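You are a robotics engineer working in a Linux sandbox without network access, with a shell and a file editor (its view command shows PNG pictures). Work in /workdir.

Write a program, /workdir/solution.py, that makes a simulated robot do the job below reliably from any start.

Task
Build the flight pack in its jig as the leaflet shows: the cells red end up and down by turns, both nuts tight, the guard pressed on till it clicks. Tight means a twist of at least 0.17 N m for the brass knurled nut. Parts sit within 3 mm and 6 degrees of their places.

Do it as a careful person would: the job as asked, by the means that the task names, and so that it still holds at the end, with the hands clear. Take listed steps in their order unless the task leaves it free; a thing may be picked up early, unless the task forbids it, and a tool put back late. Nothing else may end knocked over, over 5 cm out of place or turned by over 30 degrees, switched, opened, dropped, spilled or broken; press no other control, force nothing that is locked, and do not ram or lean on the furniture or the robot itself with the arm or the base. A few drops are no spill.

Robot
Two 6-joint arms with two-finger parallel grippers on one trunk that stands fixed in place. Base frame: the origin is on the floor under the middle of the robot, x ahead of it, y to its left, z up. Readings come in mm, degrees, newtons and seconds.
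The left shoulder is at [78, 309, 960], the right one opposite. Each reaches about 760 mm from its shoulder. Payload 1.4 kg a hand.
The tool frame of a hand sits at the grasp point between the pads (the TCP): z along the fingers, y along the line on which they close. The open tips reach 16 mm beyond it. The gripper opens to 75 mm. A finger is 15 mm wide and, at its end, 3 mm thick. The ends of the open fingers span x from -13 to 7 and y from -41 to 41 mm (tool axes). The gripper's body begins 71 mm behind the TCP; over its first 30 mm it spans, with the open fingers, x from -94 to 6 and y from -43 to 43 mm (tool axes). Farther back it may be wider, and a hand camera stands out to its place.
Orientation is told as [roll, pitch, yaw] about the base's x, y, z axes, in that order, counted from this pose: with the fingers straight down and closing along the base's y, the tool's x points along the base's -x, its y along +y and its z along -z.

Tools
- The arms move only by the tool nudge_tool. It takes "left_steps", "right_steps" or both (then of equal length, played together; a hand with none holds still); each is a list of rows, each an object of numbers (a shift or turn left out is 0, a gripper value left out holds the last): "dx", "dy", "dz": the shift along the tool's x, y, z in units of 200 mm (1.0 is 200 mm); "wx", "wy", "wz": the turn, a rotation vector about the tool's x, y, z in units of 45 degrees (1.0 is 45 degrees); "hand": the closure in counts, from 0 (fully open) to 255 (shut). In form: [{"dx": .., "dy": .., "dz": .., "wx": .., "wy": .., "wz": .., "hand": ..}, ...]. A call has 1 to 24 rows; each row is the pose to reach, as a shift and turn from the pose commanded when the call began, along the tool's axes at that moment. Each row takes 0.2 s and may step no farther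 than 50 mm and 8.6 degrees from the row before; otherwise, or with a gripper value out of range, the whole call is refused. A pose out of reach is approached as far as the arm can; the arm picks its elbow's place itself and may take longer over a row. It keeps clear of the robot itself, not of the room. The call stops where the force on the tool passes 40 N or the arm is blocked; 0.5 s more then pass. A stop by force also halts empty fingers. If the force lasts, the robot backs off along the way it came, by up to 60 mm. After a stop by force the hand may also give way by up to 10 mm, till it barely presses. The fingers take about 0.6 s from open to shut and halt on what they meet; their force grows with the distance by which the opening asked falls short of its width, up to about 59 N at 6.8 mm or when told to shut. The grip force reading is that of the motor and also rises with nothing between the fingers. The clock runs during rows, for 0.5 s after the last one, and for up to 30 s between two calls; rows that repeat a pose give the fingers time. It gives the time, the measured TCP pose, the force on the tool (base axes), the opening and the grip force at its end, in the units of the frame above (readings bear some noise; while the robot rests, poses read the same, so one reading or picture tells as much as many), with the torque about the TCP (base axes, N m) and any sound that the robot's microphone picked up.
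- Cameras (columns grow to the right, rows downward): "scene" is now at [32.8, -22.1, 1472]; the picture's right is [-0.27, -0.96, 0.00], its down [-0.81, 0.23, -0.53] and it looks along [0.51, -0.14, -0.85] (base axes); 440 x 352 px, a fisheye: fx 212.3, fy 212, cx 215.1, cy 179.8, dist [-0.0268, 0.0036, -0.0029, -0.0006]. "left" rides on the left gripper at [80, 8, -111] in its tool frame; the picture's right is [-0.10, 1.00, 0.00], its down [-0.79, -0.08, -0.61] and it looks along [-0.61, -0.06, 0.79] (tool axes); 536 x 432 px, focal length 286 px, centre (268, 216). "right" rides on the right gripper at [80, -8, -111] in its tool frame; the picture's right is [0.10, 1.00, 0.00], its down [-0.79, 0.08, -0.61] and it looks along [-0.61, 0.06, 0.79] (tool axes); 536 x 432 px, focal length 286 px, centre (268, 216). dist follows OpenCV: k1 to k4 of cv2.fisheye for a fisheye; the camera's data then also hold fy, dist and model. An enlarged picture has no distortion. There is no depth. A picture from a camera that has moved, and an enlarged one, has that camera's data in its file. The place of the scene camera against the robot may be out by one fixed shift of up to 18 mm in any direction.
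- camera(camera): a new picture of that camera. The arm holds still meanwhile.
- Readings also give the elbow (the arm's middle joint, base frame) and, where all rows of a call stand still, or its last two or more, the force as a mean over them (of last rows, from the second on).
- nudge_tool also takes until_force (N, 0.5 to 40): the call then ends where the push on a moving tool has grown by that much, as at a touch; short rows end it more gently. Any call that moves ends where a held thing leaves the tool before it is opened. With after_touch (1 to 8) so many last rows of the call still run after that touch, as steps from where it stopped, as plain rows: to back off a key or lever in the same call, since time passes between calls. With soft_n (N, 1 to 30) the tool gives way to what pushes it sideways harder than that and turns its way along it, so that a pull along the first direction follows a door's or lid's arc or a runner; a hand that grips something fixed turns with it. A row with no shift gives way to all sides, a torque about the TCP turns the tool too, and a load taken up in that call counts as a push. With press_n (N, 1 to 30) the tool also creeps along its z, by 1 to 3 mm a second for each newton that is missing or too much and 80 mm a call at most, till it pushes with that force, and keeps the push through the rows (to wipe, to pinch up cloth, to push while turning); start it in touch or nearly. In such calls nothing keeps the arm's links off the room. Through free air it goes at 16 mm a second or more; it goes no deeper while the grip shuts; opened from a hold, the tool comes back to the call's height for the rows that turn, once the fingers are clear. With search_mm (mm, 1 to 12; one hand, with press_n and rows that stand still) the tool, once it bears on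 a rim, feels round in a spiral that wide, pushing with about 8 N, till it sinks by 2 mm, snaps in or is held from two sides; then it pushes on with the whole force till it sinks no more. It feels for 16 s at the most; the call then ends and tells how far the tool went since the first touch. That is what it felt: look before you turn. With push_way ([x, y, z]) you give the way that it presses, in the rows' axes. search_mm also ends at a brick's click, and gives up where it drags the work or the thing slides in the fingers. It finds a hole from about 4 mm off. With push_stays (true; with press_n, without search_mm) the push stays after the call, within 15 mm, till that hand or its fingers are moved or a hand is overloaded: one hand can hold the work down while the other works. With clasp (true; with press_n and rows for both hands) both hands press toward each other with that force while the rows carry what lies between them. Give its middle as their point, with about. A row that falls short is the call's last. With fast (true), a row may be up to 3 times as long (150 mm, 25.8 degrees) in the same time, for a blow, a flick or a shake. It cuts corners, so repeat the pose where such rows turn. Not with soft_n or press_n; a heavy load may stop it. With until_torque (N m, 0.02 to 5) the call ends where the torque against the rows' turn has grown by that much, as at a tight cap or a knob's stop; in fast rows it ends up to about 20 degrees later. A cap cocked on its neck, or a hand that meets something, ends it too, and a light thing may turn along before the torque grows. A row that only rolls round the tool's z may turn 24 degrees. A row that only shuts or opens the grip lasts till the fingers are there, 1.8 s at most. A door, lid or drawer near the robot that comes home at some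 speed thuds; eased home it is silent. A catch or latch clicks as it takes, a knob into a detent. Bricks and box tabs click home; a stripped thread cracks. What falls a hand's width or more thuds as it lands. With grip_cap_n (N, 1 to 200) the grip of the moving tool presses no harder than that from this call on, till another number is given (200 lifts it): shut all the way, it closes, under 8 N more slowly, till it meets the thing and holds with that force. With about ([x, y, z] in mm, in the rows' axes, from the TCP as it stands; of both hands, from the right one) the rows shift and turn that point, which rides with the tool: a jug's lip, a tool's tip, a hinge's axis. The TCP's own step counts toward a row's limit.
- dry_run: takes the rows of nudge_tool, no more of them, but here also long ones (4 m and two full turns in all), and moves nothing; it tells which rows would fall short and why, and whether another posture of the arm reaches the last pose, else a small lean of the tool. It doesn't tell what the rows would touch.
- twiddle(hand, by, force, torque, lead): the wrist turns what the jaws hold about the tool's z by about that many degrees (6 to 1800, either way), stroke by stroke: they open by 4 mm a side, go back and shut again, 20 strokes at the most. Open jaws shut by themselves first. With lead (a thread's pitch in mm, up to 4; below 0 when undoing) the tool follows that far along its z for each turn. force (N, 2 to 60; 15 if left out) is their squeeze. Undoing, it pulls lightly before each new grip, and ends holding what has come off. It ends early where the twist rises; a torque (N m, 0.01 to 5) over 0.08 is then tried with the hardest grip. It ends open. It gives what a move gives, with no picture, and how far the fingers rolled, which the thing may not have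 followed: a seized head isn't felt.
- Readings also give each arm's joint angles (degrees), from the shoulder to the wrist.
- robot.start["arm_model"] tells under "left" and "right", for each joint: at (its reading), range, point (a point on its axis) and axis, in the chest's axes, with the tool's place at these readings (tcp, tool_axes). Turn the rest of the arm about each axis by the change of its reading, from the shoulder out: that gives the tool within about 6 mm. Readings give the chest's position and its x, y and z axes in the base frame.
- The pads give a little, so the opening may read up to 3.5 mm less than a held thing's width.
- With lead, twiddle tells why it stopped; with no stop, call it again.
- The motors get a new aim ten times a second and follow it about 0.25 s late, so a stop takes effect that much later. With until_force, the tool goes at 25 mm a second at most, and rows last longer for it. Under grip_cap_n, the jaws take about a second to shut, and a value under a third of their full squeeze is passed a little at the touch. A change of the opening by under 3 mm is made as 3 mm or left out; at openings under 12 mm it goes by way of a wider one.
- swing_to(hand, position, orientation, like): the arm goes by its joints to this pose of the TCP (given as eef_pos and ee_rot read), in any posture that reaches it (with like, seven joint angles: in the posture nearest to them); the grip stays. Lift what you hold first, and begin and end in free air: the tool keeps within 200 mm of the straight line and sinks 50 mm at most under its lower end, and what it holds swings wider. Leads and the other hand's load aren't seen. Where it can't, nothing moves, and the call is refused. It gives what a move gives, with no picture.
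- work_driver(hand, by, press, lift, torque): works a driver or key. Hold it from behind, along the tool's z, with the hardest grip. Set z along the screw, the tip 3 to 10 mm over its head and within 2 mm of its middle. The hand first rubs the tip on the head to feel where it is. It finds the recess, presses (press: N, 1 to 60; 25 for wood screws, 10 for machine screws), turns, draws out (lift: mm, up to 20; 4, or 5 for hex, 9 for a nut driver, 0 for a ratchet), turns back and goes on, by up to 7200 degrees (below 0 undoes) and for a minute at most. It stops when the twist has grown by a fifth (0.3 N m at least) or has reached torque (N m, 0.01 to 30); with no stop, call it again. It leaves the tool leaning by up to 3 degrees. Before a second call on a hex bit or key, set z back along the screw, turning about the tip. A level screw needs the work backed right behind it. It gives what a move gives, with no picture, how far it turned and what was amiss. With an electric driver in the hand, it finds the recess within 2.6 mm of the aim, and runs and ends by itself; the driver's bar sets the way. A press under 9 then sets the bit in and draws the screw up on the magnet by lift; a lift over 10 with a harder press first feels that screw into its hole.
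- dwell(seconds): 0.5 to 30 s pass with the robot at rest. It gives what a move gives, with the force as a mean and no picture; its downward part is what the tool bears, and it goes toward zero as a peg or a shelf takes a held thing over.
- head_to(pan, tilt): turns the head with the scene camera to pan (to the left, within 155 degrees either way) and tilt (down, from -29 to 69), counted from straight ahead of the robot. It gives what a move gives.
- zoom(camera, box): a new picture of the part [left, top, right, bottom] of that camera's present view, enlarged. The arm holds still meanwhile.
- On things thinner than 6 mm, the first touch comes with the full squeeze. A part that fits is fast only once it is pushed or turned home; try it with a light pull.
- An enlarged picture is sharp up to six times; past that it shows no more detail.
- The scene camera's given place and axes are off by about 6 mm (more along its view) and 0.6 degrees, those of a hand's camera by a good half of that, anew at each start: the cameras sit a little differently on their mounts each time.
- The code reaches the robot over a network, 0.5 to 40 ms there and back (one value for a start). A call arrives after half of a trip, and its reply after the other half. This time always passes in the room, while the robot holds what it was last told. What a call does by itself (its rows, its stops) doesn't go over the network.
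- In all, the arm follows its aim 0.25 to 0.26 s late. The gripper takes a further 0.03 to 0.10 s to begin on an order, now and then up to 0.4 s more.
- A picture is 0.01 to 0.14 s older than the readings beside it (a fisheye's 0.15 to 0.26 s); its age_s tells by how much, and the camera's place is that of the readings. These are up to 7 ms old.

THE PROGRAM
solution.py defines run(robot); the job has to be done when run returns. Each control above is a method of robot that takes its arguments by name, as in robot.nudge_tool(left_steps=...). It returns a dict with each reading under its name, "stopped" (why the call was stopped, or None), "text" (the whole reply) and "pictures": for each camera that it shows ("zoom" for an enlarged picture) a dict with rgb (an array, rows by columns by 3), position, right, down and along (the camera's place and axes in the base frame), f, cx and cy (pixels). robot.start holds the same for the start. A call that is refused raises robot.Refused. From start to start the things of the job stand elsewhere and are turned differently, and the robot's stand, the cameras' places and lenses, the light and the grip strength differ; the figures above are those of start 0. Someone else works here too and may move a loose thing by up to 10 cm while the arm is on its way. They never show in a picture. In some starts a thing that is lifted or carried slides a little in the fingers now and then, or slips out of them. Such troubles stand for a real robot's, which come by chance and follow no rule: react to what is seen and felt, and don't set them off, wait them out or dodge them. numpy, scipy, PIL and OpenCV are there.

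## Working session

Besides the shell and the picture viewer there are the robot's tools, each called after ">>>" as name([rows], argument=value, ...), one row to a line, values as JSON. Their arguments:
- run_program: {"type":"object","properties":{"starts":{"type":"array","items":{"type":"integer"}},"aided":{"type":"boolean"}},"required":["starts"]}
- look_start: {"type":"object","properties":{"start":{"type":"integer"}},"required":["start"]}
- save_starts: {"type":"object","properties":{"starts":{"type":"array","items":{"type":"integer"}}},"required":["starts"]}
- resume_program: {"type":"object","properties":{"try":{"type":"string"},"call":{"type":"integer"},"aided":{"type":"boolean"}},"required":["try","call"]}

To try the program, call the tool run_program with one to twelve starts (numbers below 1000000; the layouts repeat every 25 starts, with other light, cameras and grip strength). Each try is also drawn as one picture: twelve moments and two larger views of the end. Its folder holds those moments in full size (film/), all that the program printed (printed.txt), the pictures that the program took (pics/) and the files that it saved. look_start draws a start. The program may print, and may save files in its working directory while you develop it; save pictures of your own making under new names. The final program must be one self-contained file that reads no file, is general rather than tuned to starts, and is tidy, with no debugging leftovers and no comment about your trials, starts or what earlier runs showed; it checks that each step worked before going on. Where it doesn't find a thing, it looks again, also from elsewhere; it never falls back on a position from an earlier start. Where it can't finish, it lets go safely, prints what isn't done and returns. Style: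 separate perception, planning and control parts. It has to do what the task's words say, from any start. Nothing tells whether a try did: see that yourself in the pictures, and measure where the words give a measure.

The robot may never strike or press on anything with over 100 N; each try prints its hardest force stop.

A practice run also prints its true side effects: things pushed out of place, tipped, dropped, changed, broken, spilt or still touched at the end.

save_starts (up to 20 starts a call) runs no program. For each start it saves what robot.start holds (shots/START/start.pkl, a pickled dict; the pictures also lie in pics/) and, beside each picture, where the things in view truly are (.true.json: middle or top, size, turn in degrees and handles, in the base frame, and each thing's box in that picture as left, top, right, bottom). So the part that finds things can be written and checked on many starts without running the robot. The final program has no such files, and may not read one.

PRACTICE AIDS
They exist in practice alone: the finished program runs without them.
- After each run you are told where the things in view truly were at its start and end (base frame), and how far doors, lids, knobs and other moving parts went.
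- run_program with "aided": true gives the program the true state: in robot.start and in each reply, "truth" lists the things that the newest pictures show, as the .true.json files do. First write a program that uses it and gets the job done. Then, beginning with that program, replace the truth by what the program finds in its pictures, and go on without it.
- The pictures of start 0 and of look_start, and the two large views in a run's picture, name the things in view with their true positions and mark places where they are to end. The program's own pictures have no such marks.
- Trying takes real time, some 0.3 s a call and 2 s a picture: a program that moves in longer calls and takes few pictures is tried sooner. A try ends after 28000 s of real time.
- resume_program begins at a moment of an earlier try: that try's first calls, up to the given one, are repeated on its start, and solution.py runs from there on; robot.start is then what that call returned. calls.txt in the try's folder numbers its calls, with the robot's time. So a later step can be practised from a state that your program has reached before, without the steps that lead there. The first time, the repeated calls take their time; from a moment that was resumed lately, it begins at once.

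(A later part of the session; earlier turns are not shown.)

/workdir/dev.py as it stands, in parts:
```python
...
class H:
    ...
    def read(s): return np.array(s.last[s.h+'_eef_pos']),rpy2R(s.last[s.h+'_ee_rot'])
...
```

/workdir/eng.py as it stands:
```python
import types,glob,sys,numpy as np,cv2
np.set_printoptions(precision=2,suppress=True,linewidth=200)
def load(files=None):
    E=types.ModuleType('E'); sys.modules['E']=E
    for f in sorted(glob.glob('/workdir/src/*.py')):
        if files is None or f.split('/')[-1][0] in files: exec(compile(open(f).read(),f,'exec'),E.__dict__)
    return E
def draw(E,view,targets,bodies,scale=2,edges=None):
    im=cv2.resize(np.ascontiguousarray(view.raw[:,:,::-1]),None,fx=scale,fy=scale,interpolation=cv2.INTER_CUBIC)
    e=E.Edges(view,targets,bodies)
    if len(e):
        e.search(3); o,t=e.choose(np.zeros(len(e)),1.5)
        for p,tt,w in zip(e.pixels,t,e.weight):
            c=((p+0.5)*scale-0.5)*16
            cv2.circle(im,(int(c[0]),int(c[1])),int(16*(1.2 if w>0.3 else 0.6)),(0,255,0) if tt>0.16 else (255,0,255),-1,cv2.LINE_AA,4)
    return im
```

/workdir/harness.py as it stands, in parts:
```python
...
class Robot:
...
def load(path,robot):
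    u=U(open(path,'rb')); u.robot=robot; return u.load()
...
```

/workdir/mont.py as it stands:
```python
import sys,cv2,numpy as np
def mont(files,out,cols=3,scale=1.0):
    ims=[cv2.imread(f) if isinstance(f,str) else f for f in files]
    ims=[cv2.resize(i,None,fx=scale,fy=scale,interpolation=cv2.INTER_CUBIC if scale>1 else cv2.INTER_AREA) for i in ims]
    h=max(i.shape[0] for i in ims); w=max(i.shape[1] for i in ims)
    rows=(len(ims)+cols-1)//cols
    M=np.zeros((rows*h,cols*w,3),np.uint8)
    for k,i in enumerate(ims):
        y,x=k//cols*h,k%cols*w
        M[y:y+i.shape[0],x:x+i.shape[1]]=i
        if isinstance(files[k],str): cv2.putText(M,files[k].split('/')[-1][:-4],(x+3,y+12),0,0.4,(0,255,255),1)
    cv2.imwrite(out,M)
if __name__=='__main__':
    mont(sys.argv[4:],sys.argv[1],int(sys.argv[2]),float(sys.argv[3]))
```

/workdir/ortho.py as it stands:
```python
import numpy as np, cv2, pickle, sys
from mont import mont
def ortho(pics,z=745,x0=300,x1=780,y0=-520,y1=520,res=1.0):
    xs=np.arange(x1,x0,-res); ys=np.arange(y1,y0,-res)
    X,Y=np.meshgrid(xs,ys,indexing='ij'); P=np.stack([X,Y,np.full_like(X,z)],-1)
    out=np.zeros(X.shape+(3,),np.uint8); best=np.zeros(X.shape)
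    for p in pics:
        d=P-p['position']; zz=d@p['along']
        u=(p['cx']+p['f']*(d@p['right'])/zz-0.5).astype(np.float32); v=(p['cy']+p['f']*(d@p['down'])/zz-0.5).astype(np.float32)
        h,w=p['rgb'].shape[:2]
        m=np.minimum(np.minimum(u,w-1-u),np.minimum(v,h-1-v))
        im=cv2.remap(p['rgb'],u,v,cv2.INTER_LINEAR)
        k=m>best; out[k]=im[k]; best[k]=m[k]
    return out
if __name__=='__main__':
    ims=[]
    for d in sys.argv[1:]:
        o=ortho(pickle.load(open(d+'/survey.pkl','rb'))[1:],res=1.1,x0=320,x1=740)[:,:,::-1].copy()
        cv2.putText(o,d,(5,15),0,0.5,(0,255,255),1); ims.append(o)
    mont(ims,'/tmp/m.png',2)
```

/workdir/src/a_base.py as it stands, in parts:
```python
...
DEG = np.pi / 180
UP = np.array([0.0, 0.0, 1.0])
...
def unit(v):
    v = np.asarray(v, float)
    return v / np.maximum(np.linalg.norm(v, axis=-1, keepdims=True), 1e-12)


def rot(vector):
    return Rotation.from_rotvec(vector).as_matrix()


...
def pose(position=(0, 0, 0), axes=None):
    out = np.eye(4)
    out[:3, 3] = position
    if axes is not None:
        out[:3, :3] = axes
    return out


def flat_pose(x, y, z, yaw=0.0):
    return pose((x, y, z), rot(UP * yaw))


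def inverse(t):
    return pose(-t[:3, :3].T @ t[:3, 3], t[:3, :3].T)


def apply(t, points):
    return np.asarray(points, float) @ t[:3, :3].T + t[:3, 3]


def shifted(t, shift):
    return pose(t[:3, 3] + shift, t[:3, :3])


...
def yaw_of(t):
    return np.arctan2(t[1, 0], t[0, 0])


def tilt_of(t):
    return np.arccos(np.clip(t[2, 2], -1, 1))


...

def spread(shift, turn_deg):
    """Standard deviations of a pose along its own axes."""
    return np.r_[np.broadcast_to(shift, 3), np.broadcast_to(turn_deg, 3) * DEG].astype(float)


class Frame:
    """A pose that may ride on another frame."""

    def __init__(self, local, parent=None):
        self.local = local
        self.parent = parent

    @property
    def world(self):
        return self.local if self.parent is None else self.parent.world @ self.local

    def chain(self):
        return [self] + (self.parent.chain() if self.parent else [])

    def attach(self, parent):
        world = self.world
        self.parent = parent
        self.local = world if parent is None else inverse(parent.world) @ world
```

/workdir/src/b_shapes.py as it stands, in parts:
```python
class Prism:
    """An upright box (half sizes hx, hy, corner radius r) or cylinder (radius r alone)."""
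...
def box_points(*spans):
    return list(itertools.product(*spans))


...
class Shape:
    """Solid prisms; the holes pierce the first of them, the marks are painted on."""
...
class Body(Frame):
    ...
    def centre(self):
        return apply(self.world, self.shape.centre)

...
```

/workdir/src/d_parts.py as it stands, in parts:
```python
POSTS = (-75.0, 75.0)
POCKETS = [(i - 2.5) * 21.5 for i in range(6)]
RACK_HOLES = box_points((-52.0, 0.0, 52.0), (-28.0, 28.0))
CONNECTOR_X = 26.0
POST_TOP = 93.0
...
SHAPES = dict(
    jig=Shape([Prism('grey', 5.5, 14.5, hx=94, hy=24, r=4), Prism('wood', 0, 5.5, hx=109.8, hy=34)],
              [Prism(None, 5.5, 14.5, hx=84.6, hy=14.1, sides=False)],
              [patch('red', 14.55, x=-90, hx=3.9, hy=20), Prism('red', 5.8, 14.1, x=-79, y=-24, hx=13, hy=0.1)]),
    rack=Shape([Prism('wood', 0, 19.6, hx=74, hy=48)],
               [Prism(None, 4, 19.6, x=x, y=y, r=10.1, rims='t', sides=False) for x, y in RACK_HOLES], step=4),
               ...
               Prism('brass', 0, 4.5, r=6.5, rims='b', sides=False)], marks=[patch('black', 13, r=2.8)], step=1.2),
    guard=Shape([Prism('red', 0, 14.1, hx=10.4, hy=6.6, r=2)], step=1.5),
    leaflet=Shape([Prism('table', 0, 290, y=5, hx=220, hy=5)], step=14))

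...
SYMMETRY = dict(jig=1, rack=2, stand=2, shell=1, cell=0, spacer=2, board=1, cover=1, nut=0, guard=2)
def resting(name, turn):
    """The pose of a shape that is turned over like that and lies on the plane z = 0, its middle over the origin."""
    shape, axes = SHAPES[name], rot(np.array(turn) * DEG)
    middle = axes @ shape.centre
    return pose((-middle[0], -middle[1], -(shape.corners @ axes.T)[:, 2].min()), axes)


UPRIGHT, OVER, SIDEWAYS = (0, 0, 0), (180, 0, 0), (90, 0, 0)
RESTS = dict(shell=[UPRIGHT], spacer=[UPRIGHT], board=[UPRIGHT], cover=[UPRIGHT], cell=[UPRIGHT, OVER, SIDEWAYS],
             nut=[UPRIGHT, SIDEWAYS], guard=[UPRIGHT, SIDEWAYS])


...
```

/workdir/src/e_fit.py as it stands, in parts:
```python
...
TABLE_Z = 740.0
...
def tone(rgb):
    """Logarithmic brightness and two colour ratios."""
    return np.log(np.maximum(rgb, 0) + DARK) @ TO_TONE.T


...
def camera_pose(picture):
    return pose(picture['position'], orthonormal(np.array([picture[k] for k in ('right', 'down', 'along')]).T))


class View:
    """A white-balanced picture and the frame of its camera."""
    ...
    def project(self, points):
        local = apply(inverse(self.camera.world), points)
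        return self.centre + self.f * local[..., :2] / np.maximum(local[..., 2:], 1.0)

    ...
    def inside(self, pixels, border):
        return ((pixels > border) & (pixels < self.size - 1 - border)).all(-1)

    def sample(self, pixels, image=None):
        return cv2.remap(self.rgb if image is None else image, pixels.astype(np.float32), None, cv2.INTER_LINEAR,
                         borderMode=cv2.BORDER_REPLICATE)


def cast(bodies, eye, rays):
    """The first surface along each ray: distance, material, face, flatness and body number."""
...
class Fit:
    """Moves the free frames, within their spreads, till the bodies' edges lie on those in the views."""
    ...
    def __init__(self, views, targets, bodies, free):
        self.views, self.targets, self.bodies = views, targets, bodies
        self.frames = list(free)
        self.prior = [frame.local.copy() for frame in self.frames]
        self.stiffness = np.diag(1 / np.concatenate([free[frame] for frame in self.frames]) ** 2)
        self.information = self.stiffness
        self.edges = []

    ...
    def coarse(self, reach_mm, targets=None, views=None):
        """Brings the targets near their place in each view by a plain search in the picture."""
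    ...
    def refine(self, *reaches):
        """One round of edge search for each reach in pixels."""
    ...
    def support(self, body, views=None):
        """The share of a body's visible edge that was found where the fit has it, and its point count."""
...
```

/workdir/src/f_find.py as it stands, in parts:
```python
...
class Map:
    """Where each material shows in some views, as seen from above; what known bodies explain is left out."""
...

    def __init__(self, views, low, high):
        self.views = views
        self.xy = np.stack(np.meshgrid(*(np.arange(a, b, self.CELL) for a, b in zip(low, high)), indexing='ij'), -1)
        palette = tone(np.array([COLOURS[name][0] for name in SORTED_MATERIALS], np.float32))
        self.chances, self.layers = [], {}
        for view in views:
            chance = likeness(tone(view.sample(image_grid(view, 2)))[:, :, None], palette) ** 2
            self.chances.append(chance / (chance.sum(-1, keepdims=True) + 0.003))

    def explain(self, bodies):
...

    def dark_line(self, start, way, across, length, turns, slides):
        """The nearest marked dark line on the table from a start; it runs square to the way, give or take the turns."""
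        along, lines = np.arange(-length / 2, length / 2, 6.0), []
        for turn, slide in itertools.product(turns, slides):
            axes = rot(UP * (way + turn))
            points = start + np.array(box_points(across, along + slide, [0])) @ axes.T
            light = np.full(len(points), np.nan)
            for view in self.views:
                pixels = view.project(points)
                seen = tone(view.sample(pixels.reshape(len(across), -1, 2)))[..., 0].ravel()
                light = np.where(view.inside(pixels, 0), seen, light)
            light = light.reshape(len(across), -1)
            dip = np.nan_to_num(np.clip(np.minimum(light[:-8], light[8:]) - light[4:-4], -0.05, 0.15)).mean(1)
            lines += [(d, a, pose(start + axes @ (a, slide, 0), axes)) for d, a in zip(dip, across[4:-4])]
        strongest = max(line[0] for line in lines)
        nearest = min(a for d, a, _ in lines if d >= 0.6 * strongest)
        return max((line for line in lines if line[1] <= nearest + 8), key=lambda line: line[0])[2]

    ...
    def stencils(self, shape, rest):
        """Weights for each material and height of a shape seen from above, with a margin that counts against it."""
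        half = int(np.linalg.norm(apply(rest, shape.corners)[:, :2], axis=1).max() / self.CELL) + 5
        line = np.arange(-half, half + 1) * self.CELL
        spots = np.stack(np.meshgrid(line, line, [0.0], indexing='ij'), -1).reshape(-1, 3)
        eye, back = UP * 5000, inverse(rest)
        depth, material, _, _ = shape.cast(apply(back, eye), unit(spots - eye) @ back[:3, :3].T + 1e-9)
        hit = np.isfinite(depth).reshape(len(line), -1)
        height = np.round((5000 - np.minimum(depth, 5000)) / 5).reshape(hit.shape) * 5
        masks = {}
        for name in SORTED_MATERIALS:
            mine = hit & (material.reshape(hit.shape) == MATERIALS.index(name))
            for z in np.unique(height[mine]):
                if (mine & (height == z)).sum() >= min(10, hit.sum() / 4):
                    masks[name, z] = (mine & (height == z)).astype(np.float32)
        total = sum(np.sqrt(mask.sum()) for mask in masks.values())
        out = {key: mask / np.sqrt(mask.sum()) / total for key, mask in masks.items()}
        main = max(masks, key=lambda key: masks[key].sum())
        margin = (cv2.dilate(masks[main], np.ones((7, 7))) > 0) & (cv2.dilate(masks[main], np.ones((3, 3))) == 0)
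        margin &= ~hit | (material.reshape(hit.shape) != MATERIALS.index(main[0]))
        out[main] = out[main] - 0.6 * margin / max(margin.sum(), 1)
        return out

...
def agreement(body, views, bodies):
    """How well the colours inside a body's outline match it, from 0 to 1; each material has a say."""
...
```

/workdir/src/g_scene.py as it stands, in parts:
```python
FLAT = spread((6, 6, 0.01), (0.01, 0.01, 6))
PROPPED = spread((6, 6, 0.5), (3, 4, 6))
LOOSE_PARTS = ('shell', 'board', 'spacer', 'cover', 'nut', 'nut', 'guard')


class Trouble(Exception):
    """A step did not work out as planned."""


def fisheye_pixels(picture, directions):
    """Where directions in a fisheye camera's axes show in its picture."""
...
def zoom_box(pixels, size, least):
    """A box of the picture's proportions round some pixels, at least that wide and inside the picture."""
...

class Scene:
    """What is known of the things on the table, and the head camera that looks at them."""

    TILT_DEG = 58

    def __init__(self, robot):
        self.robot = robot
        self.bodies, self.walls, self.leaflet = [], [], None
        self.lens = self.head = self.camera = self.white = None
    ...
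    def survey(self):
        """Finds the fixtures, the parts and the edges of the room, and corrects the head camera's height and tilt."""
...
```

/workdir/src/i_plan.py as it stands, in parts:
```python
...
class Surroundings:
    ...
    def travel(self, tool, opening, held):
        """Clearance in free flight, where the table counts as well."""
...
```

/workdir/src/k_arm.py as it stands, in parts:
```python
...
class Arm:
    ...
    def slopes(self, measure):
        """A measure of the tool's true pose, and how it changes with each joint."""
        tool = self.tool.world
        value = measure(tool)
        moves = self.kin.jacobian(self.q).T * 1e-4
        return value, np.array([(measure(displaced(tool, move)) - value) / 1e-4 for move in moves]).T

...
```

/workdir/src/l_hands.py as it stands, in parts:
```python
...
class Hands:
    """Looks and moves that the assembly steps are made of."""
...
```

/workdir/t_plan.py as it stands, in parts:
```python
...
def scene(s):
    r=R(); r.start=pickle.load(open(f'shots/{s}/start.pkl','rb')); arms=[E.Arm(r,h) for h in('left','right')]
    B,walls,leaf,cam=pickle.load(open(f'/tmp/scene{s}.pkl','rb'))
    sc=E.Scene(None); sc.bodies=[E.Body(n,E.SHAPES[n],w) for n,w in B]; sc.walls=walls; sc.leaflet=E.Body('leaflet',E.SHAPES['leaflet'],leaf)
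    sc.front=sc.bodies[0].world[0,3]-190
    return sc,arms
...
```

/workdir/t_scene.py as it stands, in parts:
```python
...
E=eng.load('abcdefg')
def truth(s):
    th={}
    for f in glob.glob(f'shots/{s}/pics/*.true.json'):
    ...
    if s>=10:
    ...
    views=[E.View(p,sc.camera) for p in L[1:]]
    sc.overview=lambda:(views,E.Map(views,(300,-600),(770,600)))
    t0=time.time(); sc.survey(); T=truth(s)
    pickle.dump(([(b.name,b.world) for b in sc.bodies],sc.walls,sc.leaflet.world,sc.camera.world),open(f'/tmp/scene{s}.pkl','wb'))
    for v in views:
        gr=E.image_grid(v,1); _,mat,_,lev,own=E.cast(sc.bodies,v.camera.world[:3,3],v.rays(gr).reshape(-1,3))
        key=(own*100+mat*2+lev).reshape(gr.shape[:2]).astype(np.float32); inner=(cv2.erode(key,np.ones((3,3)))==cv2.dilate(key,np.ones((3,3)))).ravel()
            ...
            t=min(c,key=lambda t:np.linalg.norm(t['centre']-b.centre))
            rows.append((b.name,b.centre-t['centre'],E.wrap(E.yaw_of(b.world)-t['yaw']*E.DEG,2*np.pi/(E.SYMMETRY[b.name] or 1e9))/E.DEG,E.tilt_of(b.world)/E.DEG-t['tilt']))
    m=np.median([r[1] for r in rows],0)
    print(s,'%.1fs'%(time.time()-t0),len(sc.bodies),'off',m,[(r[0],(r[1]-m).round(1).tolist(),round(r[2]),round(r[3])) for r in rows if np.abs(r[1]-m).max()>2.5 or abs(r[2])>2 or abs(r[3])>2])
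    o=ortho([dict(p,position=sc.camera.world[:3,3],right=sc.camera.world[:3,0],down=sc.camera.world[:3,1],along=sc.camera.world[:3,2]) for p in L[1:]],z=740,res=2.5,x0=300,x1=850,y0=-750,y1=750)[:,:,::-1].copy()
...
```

```bash
cd /workdir; python - <<'EOF'
import json,glob,pickle,numpy as np
for s in (19,):
    for t in pickle.load(open(f'runs/034_start{s}/truth.pkl','rb')): print(t)
for s in range(20):
    th={}
    for f in glob.glob(f'shots/{s}/pics/*.true.json'):
        for t in json.load(open(f))['things']: th[(t['name'],tuple(t['centre']))]=t
    if s>=10:
        for t in pickle.load(open(f'runs/034_start{s}/truth.pkl','rb')): th[(t['name'],tuple(t['centre']))]=t
    print(s,[(int(t['centre'][2]),t['tilt']) for t in th.values() if t['name']=='lithium cell'], sorted(set(t['name'] for t in th.values())-{'lithium cell','cell shell','orange spacer frame','green contact board','blue pack cover','brass knurled nut','red connector guard','flight pack leaflet'}))
EOF
python - <<'EOF'
import pickle,sys
sys.path.insert(0,'/workdir')
from mont import mont
L=pickle.load(open('/workdir/runs/034_start19/survey.pkl','rb'))
mont([p['rgb'][:,:,::-1].copy() for p in L[1:]][::-1],'/tmp/m.png',3)
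print(L[1]['rgb'].shape,L[1]['f'])
EOF
```

```text
{'name': 'cell shell', 'centre': [403.0, 4.0, 786.0], 'size': [168.0, 27.0, 93.0], 'yaw': -122.0, 'tilt': 0, 'foot_top_z': [740.0, 833.0]}
{'name': 'lithium cell', 'centre': [478.0, 235.0, 776.0], 'size': [18.0, 18.0, 65.0], 'yaw': -90.0, 'tilt': 0, 'foot_top_z': [744.0, 809.0]}
{'name': 'lithium cell', 'centre': [478.0, 287.0, 776.0], 'size': [18.0, 18.0, 65.0], 'yaw': -90.0, 'tilt': 180, 'foot_top_z': [744.0, 809.0]}
{'name': 'lithium cell', 'centre': [534.0, 183.0, 776.0], 'size': [18.0, 18.0, 65.0], 'yaw': -90.0, 'tilt': 0, 'foot_top_z': [744.0, 809.0]}
{'name': 'lithium cell', 'centre': [534.0, 287.0, 776.0], 'size': [18.0, 18.0, 65.0], 'yaw': -90.0, 'tilt': 180, 'foot_top_z': [744.0, 809.0]}
{'name': 'lithium cell', 'centre': [448.0, 168.0, 772.0], 'size': [18.0, 18.0, 65.0], 'yaw': -20.0, 'tilt': 0, 'foot_top_z': [740.0, 805.0]}
{'name': 'lithium cell', 'centre': [534.0, 235.0, 776.0], 'size': [18.0, 18.0, 65.0], 'yaw': -90.0, 'tilt': 180, 'foot_top_z': [744.0, 809.0]}
{'name': 'orange spacer frame', 'centre': [440.0, -184.0, 745.0], 'size': [168.0, 27.0, 10.0], 'yaw': -117.0, 'tilt': 0, 'foot_top_z': [740.0, 750.0]}
{'name': 'green contact board', 'centre': [477.0, -119.0, 762.0], 'size': [168.0, 27.0, 20.0], 'yaw': 18.0, 'tilt': 6, 'foot_top_z': [748.0, 776.0]}
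{'name': 'blue pack cover', 'centre': [606.0, -280.0, 745.0], 'size': [168.0, 27.0, 10.0], 'yaw': 71.0, 'tilt': 0, 'foot_top_z': [740.0, 750.0]}
{'name': 'brass knurled nut', 'centre': [405.0, 146.0, 746.0], 'size': [23.0, 23.0, 13.0], 'yaw': -162.0, 'tilt': 0, 'foot_top_z': [740.0, 753.0]}
{'name': 'brass knurled nut', 'centre': [410.0, 294.0, 746.0], 'size': [23.0, 23.0, 13.0], 'yaw': -71.0, 'tilt': 0, 'foot_top_z': [740.0, 753.0]}
{'name': 'red connector guard', 'centre': [467.0, 378.0, 747.0], 'size': [21.0, 14.0, 14.0], 'yaw': 76.0, 'tilt': 0, 'foot_top_z': [740.0, 754.0]}
0 [(776, 0), (776, 180), (776, 0), (776, 180), (776, 0), (776, 180)] []
1 [(776, 0), (776, 180), (776, 0), (776, 180), (776, 0)] []
2 [(776, 0), (776, 180), (776, 0), (776, 180), (776, 0), (776, 180)] []
3 [(776, 0), (776, 180), (776, 0), (776, 180), (776, 0), (776, 180)] []
4 [(776, 0), (776, 180), (776, 0), (776, 180), (776, 0), (776, 180)] []
5 [(776, 0), (776, 180), (776, 180), (776, 0), (776, 180)] []
6 [(776, 0), (776, 180), (776, 0), (776, 180), (776, 0), (776, 180)] []
7 [(776, 0), (776, 180), (776, 0), (776, 180), (776, 0), (776, 180)] []
8 [(776, 0), (776, 180), (776, 0), (776, 180), (776, 0), (776, 180)] []
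9 [(776, 0), (776, 180), (776, 0), (776, 180), (776, 0), (776, 180)] []
10 [(776, 0), (776, 180), (776, 0), (776, 180), (776, 0), (776, 180)] []
11 [(776, 0), (776, 180), (776, 0), (776, 180), (776, 0), (776, 180)] []
12 [(776, 0), (776, 180), (776, 0), (776, 180), (776, 0), (776, 180)] []
13 [(776, 0), (776, 180), (776, 0), (776, 180), (776, 0), (776, 180)] []
14 [(776, 0), (776, 180), (776, 0), (776, 180), (776, 0), (776, 180)] []
15 [(776, 0), (776, 180), (776, 0), (776, 180), (776, 0), (776, 180)] []
16 [(776, 0), (776, 180), (776, 0), (776, 180), (776, 0), (776, 180)] []
17 [(776, 0), (776, 180), (776, 0), (776, 0), (776, 180), (776, 180)] []
18 [(776, 0), (776, 180), (776, 180), (776, 0), (776, 0), (776, 180)] []
19 [(776, 0), (776, 180), (776, 0), (776, 180), (772, 0), (776, 180)] []
(440, 440, 3) 785.6
```

View /tmp/m.png

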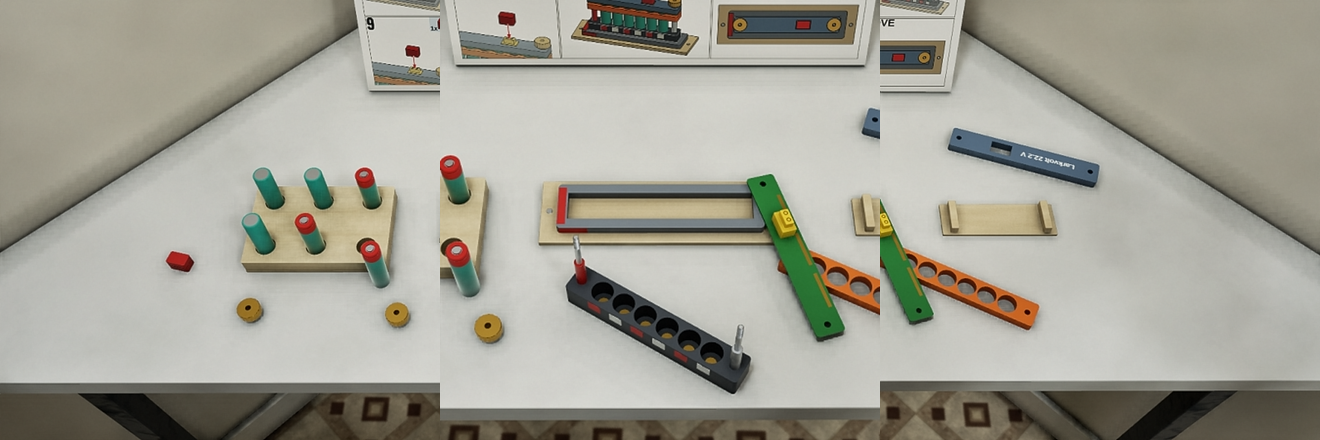

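```bash
cd /workdir; cp -r src /tmp/src_ctx4; python - <<'EOF'
import re
def sub(path, old, new, count=1):
    s=open(path).read(); assert old in s, (path, old); open(path,'w').write(s.replace(old,new,count))
sub('src/a_base.py','''def spread(shift, turn_deg):
    """Standard deviations of a pose along its own axes."""
    return np.r_[np.broadcast_to(shift, 3), np.broadcast_to(turn_deg, 3) * DEG].astype(float)


class Frame:
    """A pose that may ride on another frame."""

    def __init__(self, local, parent=None):
        self.local = local
        self.parent = parent
''','''def levelled(axes):
    """The axes after the least turn that sets one of them upright."""
    k = np.argmax(np.abs(axes[2]))
    nearest = axes[:, k] * np.sign(axes[2, k])
    return rot(unit(np.cross(nearest, UP)) * np.arccos(min(nearest[2], 1))) @ axes


def spread(shift, turn_deg):
    """Standard deviations of a pose along its own axes."""
    return np.r_[np.broadcast_to(shift, 3), np.broadcast_to(turn_deg, 3) * DEG].astype(float)


def lying_spread(freedom, t):
    """A spread given for an upright body, along the axes of one that may lie on its side."""
    return np.sqrt(freedom.reshape(2, 3) ** 2 @ levelled(t[:3, :3]) ** 2).ravel()


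class Frame:
    """A pose that may ride on another frame; its home is where it is known to belong there."""

    def __init__(self, local, parent=None):
        self.local, self.parent, self.home = local, parent, None
''')
sub('src/a_base.py','''        self.parent = parent
        self.local = world if''','''        self.parent, self.home = parent, None
        self.local = world if''')
sub('src/e_fit.py','self.prior = [frame.local.copy() for frame in self.frames]','self.prior = [frame.local if frame.home is None else frame.home for frame in self.frames]')
sub('src/b_shapes.py','''    @property
    def outline(self):
        return apply(self.world, self.shape.corners)
''','''    @property
    def outline(self):
        return apply(self.world, self.shape.corners)

    @property
    def skin(self):
        return apply(self.world, self.shape.skin)

    def lies_on(self, other):
        planes = ConvexHull(other.outline[:, :2], qhull_options='QJ').equations
        over = self.skin[(self.skin[:, :2] @ planes[:, :2].T + planes[:, 2]).max(1) < 0]
        return len(over) > 0 and over[:, 2].min() > other.outline[:, 2].min() + 3
''')
sub('src/d_parts.py',"guard=Shape([Prism('red', 0, 14.1, hx=10.4, hy=6.6, r=2)], step=1.5),",
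"""guard=Shape([Prism('red', 0, 14.1, hx=10.4, hy=6.6, r=2)],
                [Prism(None, 0, 12, hx=8.4, hy=4.6, rims='b', sides=False)], step=1.5),""")
sub('src/d_parts.py','''UPRIGHT, OVER, SIDEWAYS = (0, 0, 0), (180, 0, 0), (90, 0, 0)
RESTS = dict(shell=[UPRIGHT], spacer=[UPRIGHT], board=[UPRIGHT], cover=[UPRIGHT], cell=[UPRIGHT, OVER, SIDEWAYS],
             nut=[UPRIGHT, SIDEWAYS], guard=[UPRIGHT, SIDEWAYS])
''','''UPRIGHT, OVER, SIDEWAYS, ENDWAYS = (0, 0, 0), (180, 0, 0), (90, 0, 0), (0, 90, 0)
RESTS = dict(shell=[UPRIGHT], spacer=[UPRIGHT], board=[UPRIGHT], cover=[UPRIGHT], cell=[UPRIGHT, OVER, SIDEWAYS],
             nut=[UPRIGHT, OVER, SIDEWAYS], guard=[UPRIGHT, OVER, SIDEWAYS, ENDWAYS])
STOCK = dict(shell=1, board=1, spacer=1, cover=1, cell=6, nut=2, guard=1)


def distinct_yaws(name, rest, step_deg):
    """Turns about the vertical that give a resting shape all its different looks."""
    count = SYMMETRY[name] if rest in (UPRIGHT, OVER) else 1
    return np.arange(0, 360 / count if count else 1, step_deg) * DEG


class Slot:
    """Where a kind of part goes on its base, how far above that it first meets the base, the play that it has
    there, and the height from which it is brought down."""

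    def __init__(self, name, local, entry, play, rise):
        self.name, self.local, self.entry, self.play, self.rise = name, local, entry, play, rise


COVER_TOP = 81.0
THREAD_LENGTH, THREAD_PITCH = 4.7, 0.8
SHELL_SLOT = Slot('shell', pose((0, 0, 6)), 9, 0.6, 28)
CELL_SLOTS = [Slot('cell', pose((x, 0, 4)) @ resting('cell', rest), 19.9, 0.55, 76)
              for first, rest in ((0, UPRIGHT), (1, OVER)) for x in POCKETS[first::2]]
PLATE_SLOTS = [Slot(name, pose((0, 0, level)), POST_TOP - level, 1.0, POST_TOP - level + 18)
               for name, level in (('spacer', 55), ('board', 69), ('cover', 71))]
NUT_SLOTS = [Slot('nut', pose((x, 0, COVER_TOP + THREAD_LENGTH)), POST_TOP - COVER_TOP - THREAD_LENGTH, 1.0, 26)
             for x in POSTS]
GUARD_SLOT = Slot('guard', pose((CONNECTOR_X, 0, COVER_TOP)), 7.4, 0.6, 26)
SLOTS = [SHELL_SLOT, *CELL_SLOTS, *PLATE_SLOTS, *NUT_SLOTS, GUARD_SLOT]
''')
sub('src/f_find.py','''            light = np.full(len(points), np.nan)
            for view in self.views:
                pixels = view.project(points)
                seen = tone(view.sample(pixels.reshape(len(across), -1, 2)))[..., 0].ravel()
                light = np.where(view.inside(pixels, 0), seen, light)
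            light = light.reshape(len(across), -1)
''','''            light = self.brightness(points.reshape(len(across), -1, 3))
''')
sub('src/f_find.py','''    def dark_line(self,''','''    def brightness(self, points):
        light = np.full(points.shape[:2], np.nan)
        for view in self.views:
            pixels = view.project(points)
            light = np.where(view.inside(pixels, 0), tone(view.sample(pixels))[..., 0], light)
        return light

    def front_edge(self, start):
        """The x at which the table's bright top ends, from a start on it toward the robot."""
        x, y = np.arange(0, -260, -3.0), np.arange(-300, 301, 6.0)
        light = self.brightness(start + np.array(box_points(x, y, [0])).reshape(len(x), -1, 3))
        light = np.percentile(np.nan_to_num(light), 70, axis=1)
        return start[0] + x[np.argmax(np.r_[light[:-1] < np.median(light[:30]) - 0.2, True])]

    def dark_line(self,''')
sub('src/f_find.py','''        total = sum(np.sqrt(mask.sum()) for mask in masks.values())
''','''        if shape is SHAPES['cell'] and abs(rest[2, 2]) > 0.5:
            for name, z in (('teal', 8), ('teal', 26), ('teal', 44), ('red', 58)):
                masks[name, round(apply(rest, UP * z)[2])] = hit.astype(np.float32)
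        total = sum(np.sqrt(mask.sum()) for mask in masks.values())
''')
s=open('src/g_scene.py').read()
head=s[s.index('class Trouble'):s.index('class Scene:')]
open('src/g_scene.py','w').write('''FLAT = spread((6, 6, 0.01), (0.01, 0.01, 6))
PROPPED = spread((6, 6, 0.5), (3, 4, 6))


'''+head+'''def support_plane(under, half):
    """Slopes and height of the lowest plane over some points and over the table, for a foot of these half sizes."""
    if not len(under):
        return np.zeros(3)
    under = np.vstack([under, box_points((-half[0], half[0]), (-half[1], half[1]), [0])])
    steepest = 0.4 if half[0] > 30 else 0.1
    return linprog([0, 0, 1], -np.c_[under[:, :2], np.ones(len(under))], -under[:, 2],
                   bounds=[(-steepest, steepest), (-0.1, 0.1), (0, None)]).x


def perches(body, eye, others):
    """The poses along a line of sight in which a body rests on other things; the last is that on the bare table."""
    axes, size = levelled(body.world[:3, :3]), body.shape.high - body.shape.low
    along = axes[:, np.argmax(size * (np.abs(axes[2]) < 0.5))]
    turn = rot(UP * np.arctan2(along[1], along[0]))
    half = np.abs(turn.T @ axes) @ size / 2
    points = np.vstack([np.zeros((0, 3))] + [other.skin for other in others])
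    ray = (body.centre - eye) / (body.centre - eye)[2]

    def placed(height, slopes=(0, 0)):
        tipped = turn @ rot(np.arctan([slopes[1], -slopes[0], 0])) @ turn.T @ axes
        return pose(eye + ray * (TABLE_Z + height + half[2] - eye[2]) - tipped @ body.shape.centre, tipped)

    found = []
    for height in np.arange(99, 2, -3.0):
        under = (points - apply(placed(height), body.shape.centre) * (1, 1, 0) - UP * TABLE_Z) @ turn
        *slopes, level = support_plane(under[(np.abs(under[:, :2]) < half[:2] - 1).all(1)], half)
        if abs(level - height) < 1.8:
            found.append(placed(level, slopes))
    return found + [placed(0)]


def variants(body):
    """Poses that could be taken for a body's own from afar."""
    if body.name in ('nut', 'guard'):
        turns = [rot(UP * yaw) @ resting(body.name, rest)[:3, :3]
                 for rest in RESTS[body.name] for yaw in distinct_yaws(body.name, rest, 30)]
    else:
        flip = rot((np.pi, 0, 0) if body.name == 'cell' else (0, 0, np.pi))
        turns = [body.world[:3, :3], body.world[:3, :3] @ flip]
    return [pose(body.centre - axes @ body.shape.centre, axes) for axes in turns]


def is_propped(body):
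    return body.centre[2] > apply(perches(body, body.centre + UP, [])[-1], body.shape.centre)[2] + 1


class Scene:
    """What is known of the things on the table, and the head camera that looks at them."""

    TILT_DEG = 58
    LIKELY, SURE = 0.25, 0.5

    def __init__(self, robot):
        self.robot = robot
        self.bodies, self.walls, self.leaflet, self.front = [], [], None, None
        self.lens = self.head = self.camera = self.jig = self.rack = None
        self.stale = False

    def named(self, name):
        return [body for body in self.bodies if body.name == name]

    def loose(self, name=None):
        return [body for body in self.bodies
                if body.parent is None and body.name in STOCK and name in (None, body.name)]

    def base_for(self, slot):
        """The frame that a slot is given in; the shell's place in the jig stands in for the shell till it is there."""
        if slot is SHELL_SLOT:
            return self.jig
        seated = [shell for shell in self.named('shell') if shell.parent is self.jig]
        return seated[0] if seated else Frame(SHELL_SLOT.local, self.jig)

    def aim_head(self):
        self.robot.head_to(pan=0, tilt=self.TILT_DEG)
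        self.robot.dwell(seconds=1)
        self.lens = self.robot.camera(camera='scene')['pictures']['scene']
        given = camera_pose(self.lens)
        self.head = Frame(pose(given[:3, 3]))
        self.camera = Frame(pose(axes=given[:3, :3]), self.head)

    def view(self, points, least=74):
        """An enlarged picture from the head that holds these points."""
        pixels = fisheye_pixels(self.lens, apply(inverse(self.camera.world), points))
        box = zoom_box(pixels, self.lens['rgb'].shape[1::-1], least)
        return View(self.robot.zoom(camera='scene', box=box)['pictures']['zoom'], self.camera)

    def close_view(self, body):
        return self.view(np.vstack([body.outline + shift for shift in box_points((-15, 15), (-15, 15), [0])]))

    def overview(self):
        """A map from enlarged pictures of the whole table."""
        return Map([self.view(np.array(box_points((340, 740), (y - 170, y + 170), [TABLE_Z])))
                    for y in (-330, 0, 330)])

    def settle(self, body, views, freedom, hiding=()):
        """Fits one body to the views and tells how well it is borne out, from 0 to 1."""
        bodies, parent = [*(b for b in self.bodies if b is not body), *hiding, body], body.parent
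        stand = Frame(pose(body.centre, rot(UP * yaw_of(body.world))))
        body.attach(stand)
        fit = Fit(views, [body], bodies, {stand: freedom}).coarse(14).refine(8, 5, 3, 2)
        body.attach(parent)
        share, count = fit.support(body)
        return share * min(1, count / 20) * agreement(body, views, bodies)

    def best_of(self, name, places, views, hiding=(), slide=True):
        """The body of that kind that the views bear out best near one of the places, and how well."""
        best = (0.0, None)
        for place in places:
            body = Body(name, SHAPES[name], place)
            seeing = [view for view in views if view.inside(view.project(body.centre), 0)] or views
            for body.local in perches(body, seeing[0].camera.world[:3, 3], self.bodies) if slide else [place]:
                propped = is_propped(body)
                quality = self.settle(body, views, PROPPED if propped or name == 'board' else FLAT, hiding)
                quality *= 1 if body.world[2, 2] > 0.7 or name == 'cell' else 0.92
                if quality > best[0]:
                    best = (quality, Body(name, body.shape, body.local))
        return best

    def rough_finds(self, name, chart, hiding=()):
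        """Bodies of that kind that a map suggests, with how well they are borne out."""
        found = []
        for rest in RESTS.get(name, [UPRIGHT])[:2 if name in ('nut', 'guard') else 3]:
            yaws = distinct_yaws(name, rest, 5 if SHAPES[name].high[0] > 30 else 12)
            candidates = chart.candidates(SHAPES[name], resting(name, rest), yaws, 3)
            found += [self.best_of(name, [place], chart.views, hiding, name in STOCK)
                      for score, place in candidates if score > 0.7 * candidates[0][0]]
        return sorted((find for find in found if find[0] > 0.08), key=lambda find: -find[0])

    def find(self, name, chart, hints=(), hiding=()):
        """Adds the best supported new part of that kind, if any; the head looks closely at each likely place."""
        best = (self.LIKELY, None)
        for place in hints:
            views = [self.close_view(Body(name, SHAPES[name], place))]
            best = max(best, self.best_of(name, [place], views, slide=False), key=lambda find: find[0])
        tried = []
        for _, body in self.rough_finds(name, chart, hiding) if best[0] < self.SURE else []:
            if len(tried) < 3 and all(np.linalg.norm(body.centre - centre) > 8 for centre in tried):
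                tried.append(body.centre)
                views = chart.views if hiding else [self.close_view(body)]
                best = max(best, self.best_of(name, variants(body), views, hiding), key=lambda find: find[0])
                if best[0] > self.SURE:
                    break
        if best[1] is not None:
            self.bodies.append(best[1])
            chart.explain([best[1]])
        return best[1]

    def fill_rack(self, views):
        """A cell for each hole of the rack that shows one, the right way up."""
        cells = [Body('cell', SHAPES['cell'], self.rack.world @ pose((x, y, 4))) for x, y in RACK_HOLES]
        self.bodies += cells
        scores = {}
        for cell in cells:
            options = [cell.local @ resting('cell', rest) for rest in (UPRIGHT, OVER)]
            both = []
            for cell.local in options:
                both.append(agreement(cell, views, self.bodies))
            cell.local, scores[cell] = options[int(np.argmax(both))], max(both)
            if scores[cell] < 0.3:
                self.bodies.remove(cell)
        while len(self.named('cell')) > STOCK['cell']:
            self.bodies.remove(min(self.loose('cell'), key=scores.get))

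    def take_stock(self, chart, slot=None):
        """Finds all loose parts anew, also in the slot at hand; one that the head cannot see keeps its place."""
        before = self.loose()
        self.bodies = [body for body in self.bodies if body not in before]
        self.fill_rack(chart.views)
        chart.explain(self.bodies)
        for name, count in STOCK.items():
            hints = []
            if slot is not None and slot.name == name:
                place = self.base_for(slot).world @ slot.local
                hints = [shifted(place, UP * height) for height in (0, slot.entry / 2, slot.entry)]
            while len(self.named(name)) < count and self.find(name, chart, hints):
                hints = []
        for body in before:
            if len(self.named(body.name)) < STOCK[body.name] and self.is_hidden(body):
                self.bodies.append(body)
        for board in self.loose('board'):
            others = [body for body in self.bodies if body is not board]
            places = perches(board, self.camera.world[:3, 3], others)
            if board.local[2, 3] < TABLE_Z + 30:
                board.local = next(place for place in places if place[2, 3] < TABLE_Z + 30)
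        self.stale = False

    def is_hidden(self, body):
        eye = self.camera.world[:3, 3]
        rays = body.skin - eye
        return np.mean(cast(self.bodies, eye, unit(rays))[0] < np.linalg.norm(rays, axis=1) - 5) > 0.5

    def survey(self):
        """Finds the fixtures, the parts and the edges of the room, and corrects the head camera's height and tilt."""
        chart = self.overview()
        for name in ('jig', 'rack', 'stand'):
            found = [body for quality, body in self.rough_finds(name, chart)[:1] if quality > self.LIKELY]
            self.bodies += found
            chart.explain(found)
        if not (self.named('jig') and self.named('rack')):
            raise Trouble('the jig or the rack was not found')
        self.jig, self.rack = self.bodies[:2]
        self.take_stock(chart)
        self.adjust(chart.views)
        self.find_room(chart)

    def adjust(self, views):
        free = {self.head: spread((0.01, 0.01, 12), (0.6, 0.6, 0.01))}
        for body in self.bodies:
            if body.name == 'cell' and body.lies_on(self.rack):
                body.attach(self.rack)
            else:
                free[body] = lying_spread((PROPPED if is_propped(body) else FLAT) * (3, 3, 1, 1, 1, 1), body.world)
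        Fit(views, self.bodies, self.bodies, free).refine(5, 3, 2, 2)
        for cell in self.named('cell'):
            cell.attach(None)

    def find_room(self, chart):
        """The walls of the corner and the leaflet show as dark lines where they meet the table."""
        jig = self.jig.world[:3, 3]
        self.walls = [chart.dark_line(jig, way * DEG, np.arange(280, 500, 2.5), 260, [0], [way * 6.5])
                      for way in (-45, 45)]
        foot = chart.dark_line(jig, 0, np.arange(90, 240, 2.0), 430, np.arange(-6, 6.1) * DEG, np.arange(-40, 41, 10))
        self.leaflet = Body('leaflet', SHAPES['leaflet'], foot @ flat_pose(0, 0, 0, -90 * DEG))
        self.front = chart.front_edge(jig)
''')
sub('src/f_find.py','''    def __init__(self, views, low, high):
        self.views = views
        self.xy = np.stack(np.meshgrid(*(np.arange(a, b, self.CELL) for a, b in zip(low, high)), indexing='ij'), -1)
''','''    def __init__(self, views):
        self.views = views
        self.xy = np.stack(np.meshgrid(np.arange(280, 790, self.CELL), np.arange(-620, 620, self.CELL),
                                       indexing='ij'), -1)
''')
s=open('t_scene.py').read()
s=s.replace("sc.overview=lambda:(views,E.Map(views,(300,-600),(770,600)))","sc.overview=lambda:E.Map(views); sc.close_view=lambda b:min(views,key=lambda v:np.abs(v.project(b.centre)-v.centre).max())")
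s=s.replace("sc.leaflet.world,sc.camera.world)","sc.leaflet.world,sc.front)")
s=s.replace("'off',m,","'front %.0f'%(sc.front-sc.jig.world[0,3]),'off',m,")
s=s.replace("round(r[2]),round(r[3]))","round(r[2]),round(r[3]))").replace("E.tilt_of(b.world)/E.DEG-t['tilt']","E.tilt_of(b.world)/E.DEG-t['tilt']")
a=s.index("    for v in views:\n        gr"); b=s.index("    rows=[]")
s=s[:a]+s[b:]
open('t_scene.py','w').write(s)
EOF
(python t_scene.py 0 1 2 3 4 5 6 7 8 9 > /tmp/a.txt 2>&1 &) ; python t_scene.py 10 11 12 13 14 15 16 17 18 19; sleep 5; cat /tmp/a.txt
```

```text
10 15.2s 12 front -192 off [ -4.1  -10.42   0.52] [('nut', [0.7, 2.8, 0.0], 0, 180), ('nut', [2.8, 3.0, -0.0], 0, 180), ('guard', [1.3, 2.6, -0.5], -1, 0)]
11 17.5s 12 front -24 off [-6.84 -5.5   0.52] []
12 14.9s 11 front -192 off [ 2.17 -0.59  0.52] [('nut', [1.6, 0.7, -0.0], 0, 180)]
13 14.3s 10 front -33 off [-3.83  8.51  0.53] []
14 14.4s 10 front -24 off [-3.31  6.96  0.53] []
15 14.5s 11 front -192 off [-12.75  11.77   0.53] [('nut', [1.6, 0.7, -0.0], 0, 180)]
16 16.8s 13 front -15 off [-0.2   7.95  0.52] [('nut', [1.1, 2.0, 0.0], 0, 180), ('nut', [1.7, 2.2, -0.0], 0, 180)]
17 17.4s 13 front -3 off [10.94 -5.96  0.53] [('shell', [-6.6, 0.6, -0.0], -1, 0), ('board', [-4.5, -0.6, -0.9], -1, 0), ('spacer', [-12.0, 2.8, 11.5], 1, 3), ('cover', [-6.2, -2.3, -0.7], -1, 0)]
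18 14.4s 11 front -192 off [-3.93 -5.93  0.52] []
19 20.6s 11 front -192 off [-13.35   1.17   0.52] [('board', [2.5, 0.0, -2.3], 0, -3)]
0 13.2s 13 front -6 off [-1.91 -2.95  0.52] [('shell', [4.2, -2.1, -0.0], 1, 0), ('board', [3.1, -0.3, -0.8], 1, 0), ('cover', [4.4, 0.4, -0.7], 0, 0)]
1 16.1s 13 front -24 off [ 3.55 -5.99  0.52] [('cell', [0.2, 50.9, 0.0], 0, 180)]
2 15.3s 13 front -24 off [-6.89 -1.71  0.52] [('cover', [-2.9, 27.5, -0.7], 0, 0)]
3 15.0s 13 front -192 off [ -3.93 -10.21   0.52] [('shell', [-4.2, 0.8, -0.0], 0, 0), ('spacer', [-2.9, 0.7, -0.6], 0, 0), ('cover', [-3.9, -0.9, -0.7], 0, 0)]
4 16.3s 12 front -21 off [-4.53  2.98  0.52] [('cover', [-7.7, 3.6, 10.8], -4, 5)]
5 14.4s 12 front -192 off [10.37  0.52  0.52] [('cell', [-0.0, -52.6, 0.0], 0, -180), ('board', [-4.0, 0.5, -0.8], -1, 0), ('spacer', [-6.2, 0.7, -0.6], 0, 0), ('cover', [-6.6, -1.6, -0.7], -1, 0)]
6 15.9s 12 front -24 off [-4.47 -5.58  0.52] [('board', [6.3, -4.0, -10.8], -1, 0)]
7 16.1s 13 front -21 off [-4.15 -1.68  0.52] [('spacer', [-2.9, 3.0, 4.7], 1, 1)]
8 16.1s 11 front -192 off [-8.91  2.3   0.52] [('shell', [3.3, 1.1, -0.0], 0, 0), ('cover', [3.5, 1.8, -0.7], 0, 0)]
9 17.2s 13 front -21 off [-11.35   3.38   0.52] [('shell', [3.1, -0.5, -0.0], 0, 0), ('board', [3.1, 2.3, -0.3], 1, -2), ('spacer', [3.5, -0.2, -0.6], 0, 0), ('cover', [-13.0, 33.0, -0.7], -179, 0)]
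```

```bash
cd /workdir; cat > t_dbg.py <<'EOF'
import eng,pickle,numpy as np,sys
E=eng.load('abcdefg')
def mk(s):
    L=pickle.load(open(f'runs/{"006" if s<10 else "034"}_start{s}/survey.pkl','rb'))
    sc=E.Scene(None); g=E.camera_pose(L[1]); sc.head=E.Frame(E.pose(g[:3,3])); sc.camera=E.Frame(E.pose(axes=g[:3,:3]),sc.head)
    views=[E.View(p,sc.camera) for p in L[1:]]
    sc.overview=lambda:E.Map(views); sc.close_view=lambda b:min(views,key=lambda v:np.abs(v.project(b.centre)-v.centre).max())
    return sc,views
if __name__=='__main__':
  for s in map(int,sys.argv[1:]):
    sc,views=mk(s)
    old=sc.best_of
    def bo(name,places,views,*a,**k):
        r=old(name,places,views,*a,**k); print('  ',name,len(places),len(views),'%.2f'%r[0],r[1] and (r[1].centre.round(),round(E.yaw_of(r[1].world)/E.DEG),round(E.tilt_of(r[1].world)/E.DEG))); return r
    sc.best_of=bo
    sc.survey(); print([b.name for b in sc.bodies])
EOF
python t_dbg.py 13 2
```

```text
   jig 1 3 0.82 (array([565., -26., 747.]), -90, 0)
   rack 1 3 0.50 (array([543., 210., 750.]), 90, 0)
   rack 1 3 0.50 (array([543., 210., 750.]), 90, 0)
   rack 1 3 0.23 (array([ 317., -168.,  750.]), 90, 0)
   stand 1 3 0.50 (array([ 562., -269.,  747.]), 90, 0)
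   stand 1 3 0.49 (array([ 562., -269.,  747.]), 90, 0)
   stand 1 3 0.00 None
   shell 1 3 0.63 (array([ 448., -186.,  787.]), -85, 0)
   shell 1 3 0.63 (array([ 448., -186.,  787.]), -85, 0)
   shell 1 3 0.63 (array([ 448., -186.,  787.]), -85, 0)
   shell 2 1 0.00 None
   board 1 3 0.51 (array([ 637., -289.,  752.]), 0, 3)
   board 1 3 0.53 (array([ 636., -288.,  752.]), 0, 4)
   board 1 3 0.52 (array([ 638., -290.,  750.]), 0, 3)
   board 2 1 0.00 None
   spacer 1 3 0.74 (array([ 524., -266.,  745.]), 93, 0)
   spacer 2 1 0.00 None
   cover 1 3 0.50 (array([ 669., -312.,  745.]), 56, 0)
   cover 1 3 0.50 (array([ 669., -312.,  745.]), 56, 0)
   cover 1 3 0.50 (array([ 669., -312.,  745.]), 56, 0)
   cover 2 1 0.00 None
   nut 1 3 0.63 (array([447.,  79., 747.]), 0, 0)
   nut 1 3 0.63 (array([475.,  28., 747.]), 0, 0)
   nut 1 3 0.68 (array([449.,  80., 747.]), 0, 180)
   nut 1 3 0.65 (array([477.,  28., 747.]), 0, 180)
   nut 14 1 0.00 None
   nut 14 1 0.00 None
   guard 1 3 0.66 (array([551., 317., 747.]), 67, 0)
   guard 1 3 0.11 (array([ 461., -115.,  747.]), -1, 0)
   guard 1 3 0.54 (array([552., 317., 747.]), 85, 180)
   guard 1 3 0.17 (array([ 463., -114.,  747.]), 160, 180)
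   guard 36 1 0.75 (array([552., 317., 747.]), 88, 0)
['jig', 'rack', 'stand', 'cell', 'cell', 'cell', 'cell', 'cell', 'cell', 'guard']
   jig 1 3 0.76 (array([556.,  38., 747.]), -90, 0)
   rack 1 3 0.51 (array([537., 273., 750.]), 90, 0)
   rack 1 3 0.51 (array([537., 273., 750.]), 90, 0)
   rack 1 3 0.51 (array([537., 273., 750.]), 90, 0)
   stand 1 3 0.93 (array([ 551., -201.,  747.]), 90, 0)
   stand 1 3 0.93 (array([ 551., -201.,  747.]), 90, 0)
   stand 1 3 0.92 (array([ 551., -201.,  747.]), 90, 0)
   shell 1 3 0.64 (array([ 432., -229.,  786.]), -96, 0)
   shell 1 3 0.64 (array([ 432., -229.,  786.]), -96, 0)
   shell 1 3 0.37 (array([ 429., -251.,  786.]), 84, 0)
   shell 2 1 0.64 (array([ 432., -229.,  786.]), -96, 0)
   board 1 3 0.57 (array([ 641., -258.,  750.]), -88, 1)
   board 2 1 0.50 (array([ 641., -258.,  750.]), -87, 1)
   spacer 1 3 0.72 (array([484., -80., 745.]), 100, 0)
   spacer 2 1 0.72 (array([484., -80., 745.]), 100, 0)
   cover 1 3 0.32 (array([ 622., -195.,  745.]), 94, 0)
   cover 1 3 0.36 (array([ 622., -195.,  745.]), -86, 0)
   cover 1 3 0.27 (array([ 620., -169.,  745.]), -86, 0)
   cover 2 1 0.29 (array([ 622., -195.,  745.]), -86, 0)
   cover 2 1 0.30 (array([ 620., -169.,  745.]), -86, 0)
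   nut 1 3 0.61 (array([445., 276., 747.]), 0, 0)
   nut 1 3 0.59 (array([510., 120., 747.]), 0, 0)
   nut 1 3 0.66 (array([447., 277., 747.]), 0, 180)
   nut 1 3 0.68 (array([512., 121., 747.]), 0, 180)
   nut 14 1 0.00 None
   nut 14 1 0.00 None
   guard 1 3 0.74 (array([403., 230., 747.]), 37, 0)
   guard 1 3 0.10 (array([788., 199., 747.]), 83, 0)
   guard 1 3 0.58 (array([403., 231., 747.]), 36, 180)
   guard 36 1 0.00 None
   guard 36 1 0.00 None
['jig', 'rack', 'stand', 'cell', 'cell', 'cell', 'cell', 'cell', 'cell', 'shell', 'board', 'spacer', 'cover']
```

```bash
cd /workdir; sed -i 's/np.abs(v.project(b.centre)-v.centre).max()/np.abs(v.project(b.centre)-v.size\/2).max()/' t_scene.py t_dbg.py; python - <<'EOF'
def sub(path, old, new, count=1):
    s=open(path).read(); assert old in s, (path, old); open(path,'w').write(s.replace(old,new,count))
sub('src/f_find.py',"x, y = np.arange(0, -260, -3.0), np.arange(-300, 301, 6.0)","x, y = np.arange(-60, -300, -3.0), np.arange(-300, 301, 6.0)")
sub('src/f_find.py',"np.nan_to_num(light), 70, axis=1)","np.nan_to_num(light), 80, axis=1)")
sub('src/f_find.py',"np.median(light[:30]) - 0.2","np.median(light[:20]) - 0.2")
EOF
cat > src/m_job.py <<'EOF'
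class Job:
    def __init__(self, robot):
        self.robot = robot
        self.scene = Scene(robot)
        self.hands = Hands(robot, self.scene)
EOF
cat > solution.py <<'EOF'
import sys; sys.path.insert(0,'/workdir')
from harness import *
def run(robot):
    robot=Robot(robot); robot.keep=[]
    J=E.Job(robot)
    for arm in J.hands.arms: arm.travel([arm.park_posture]); arm.parked=True
    J.scene.aim_head(); J.scene.survey()
    pics=[p for r in robot.keep for p in r.get('pictures',{}).values()]
    k=max(i for i,p in enumerate(pics) if p.get('dist') is not None and len(p['dist']))
    pickle.dump(pics[k:],open('survey.pkl','wb')); 
    robot.camera(camera='scene'); pickle.dump(robot.truth,open('truth.pkl','wb'))
    print(len(pics[k:]),len(J.scene.bodies),[(b.name,round(E.tilt_of(b.world)/E.DEG)) for b in J.scene.bodies if b.name in('nut','guard')])
EOF
```

```text
(no output)
```

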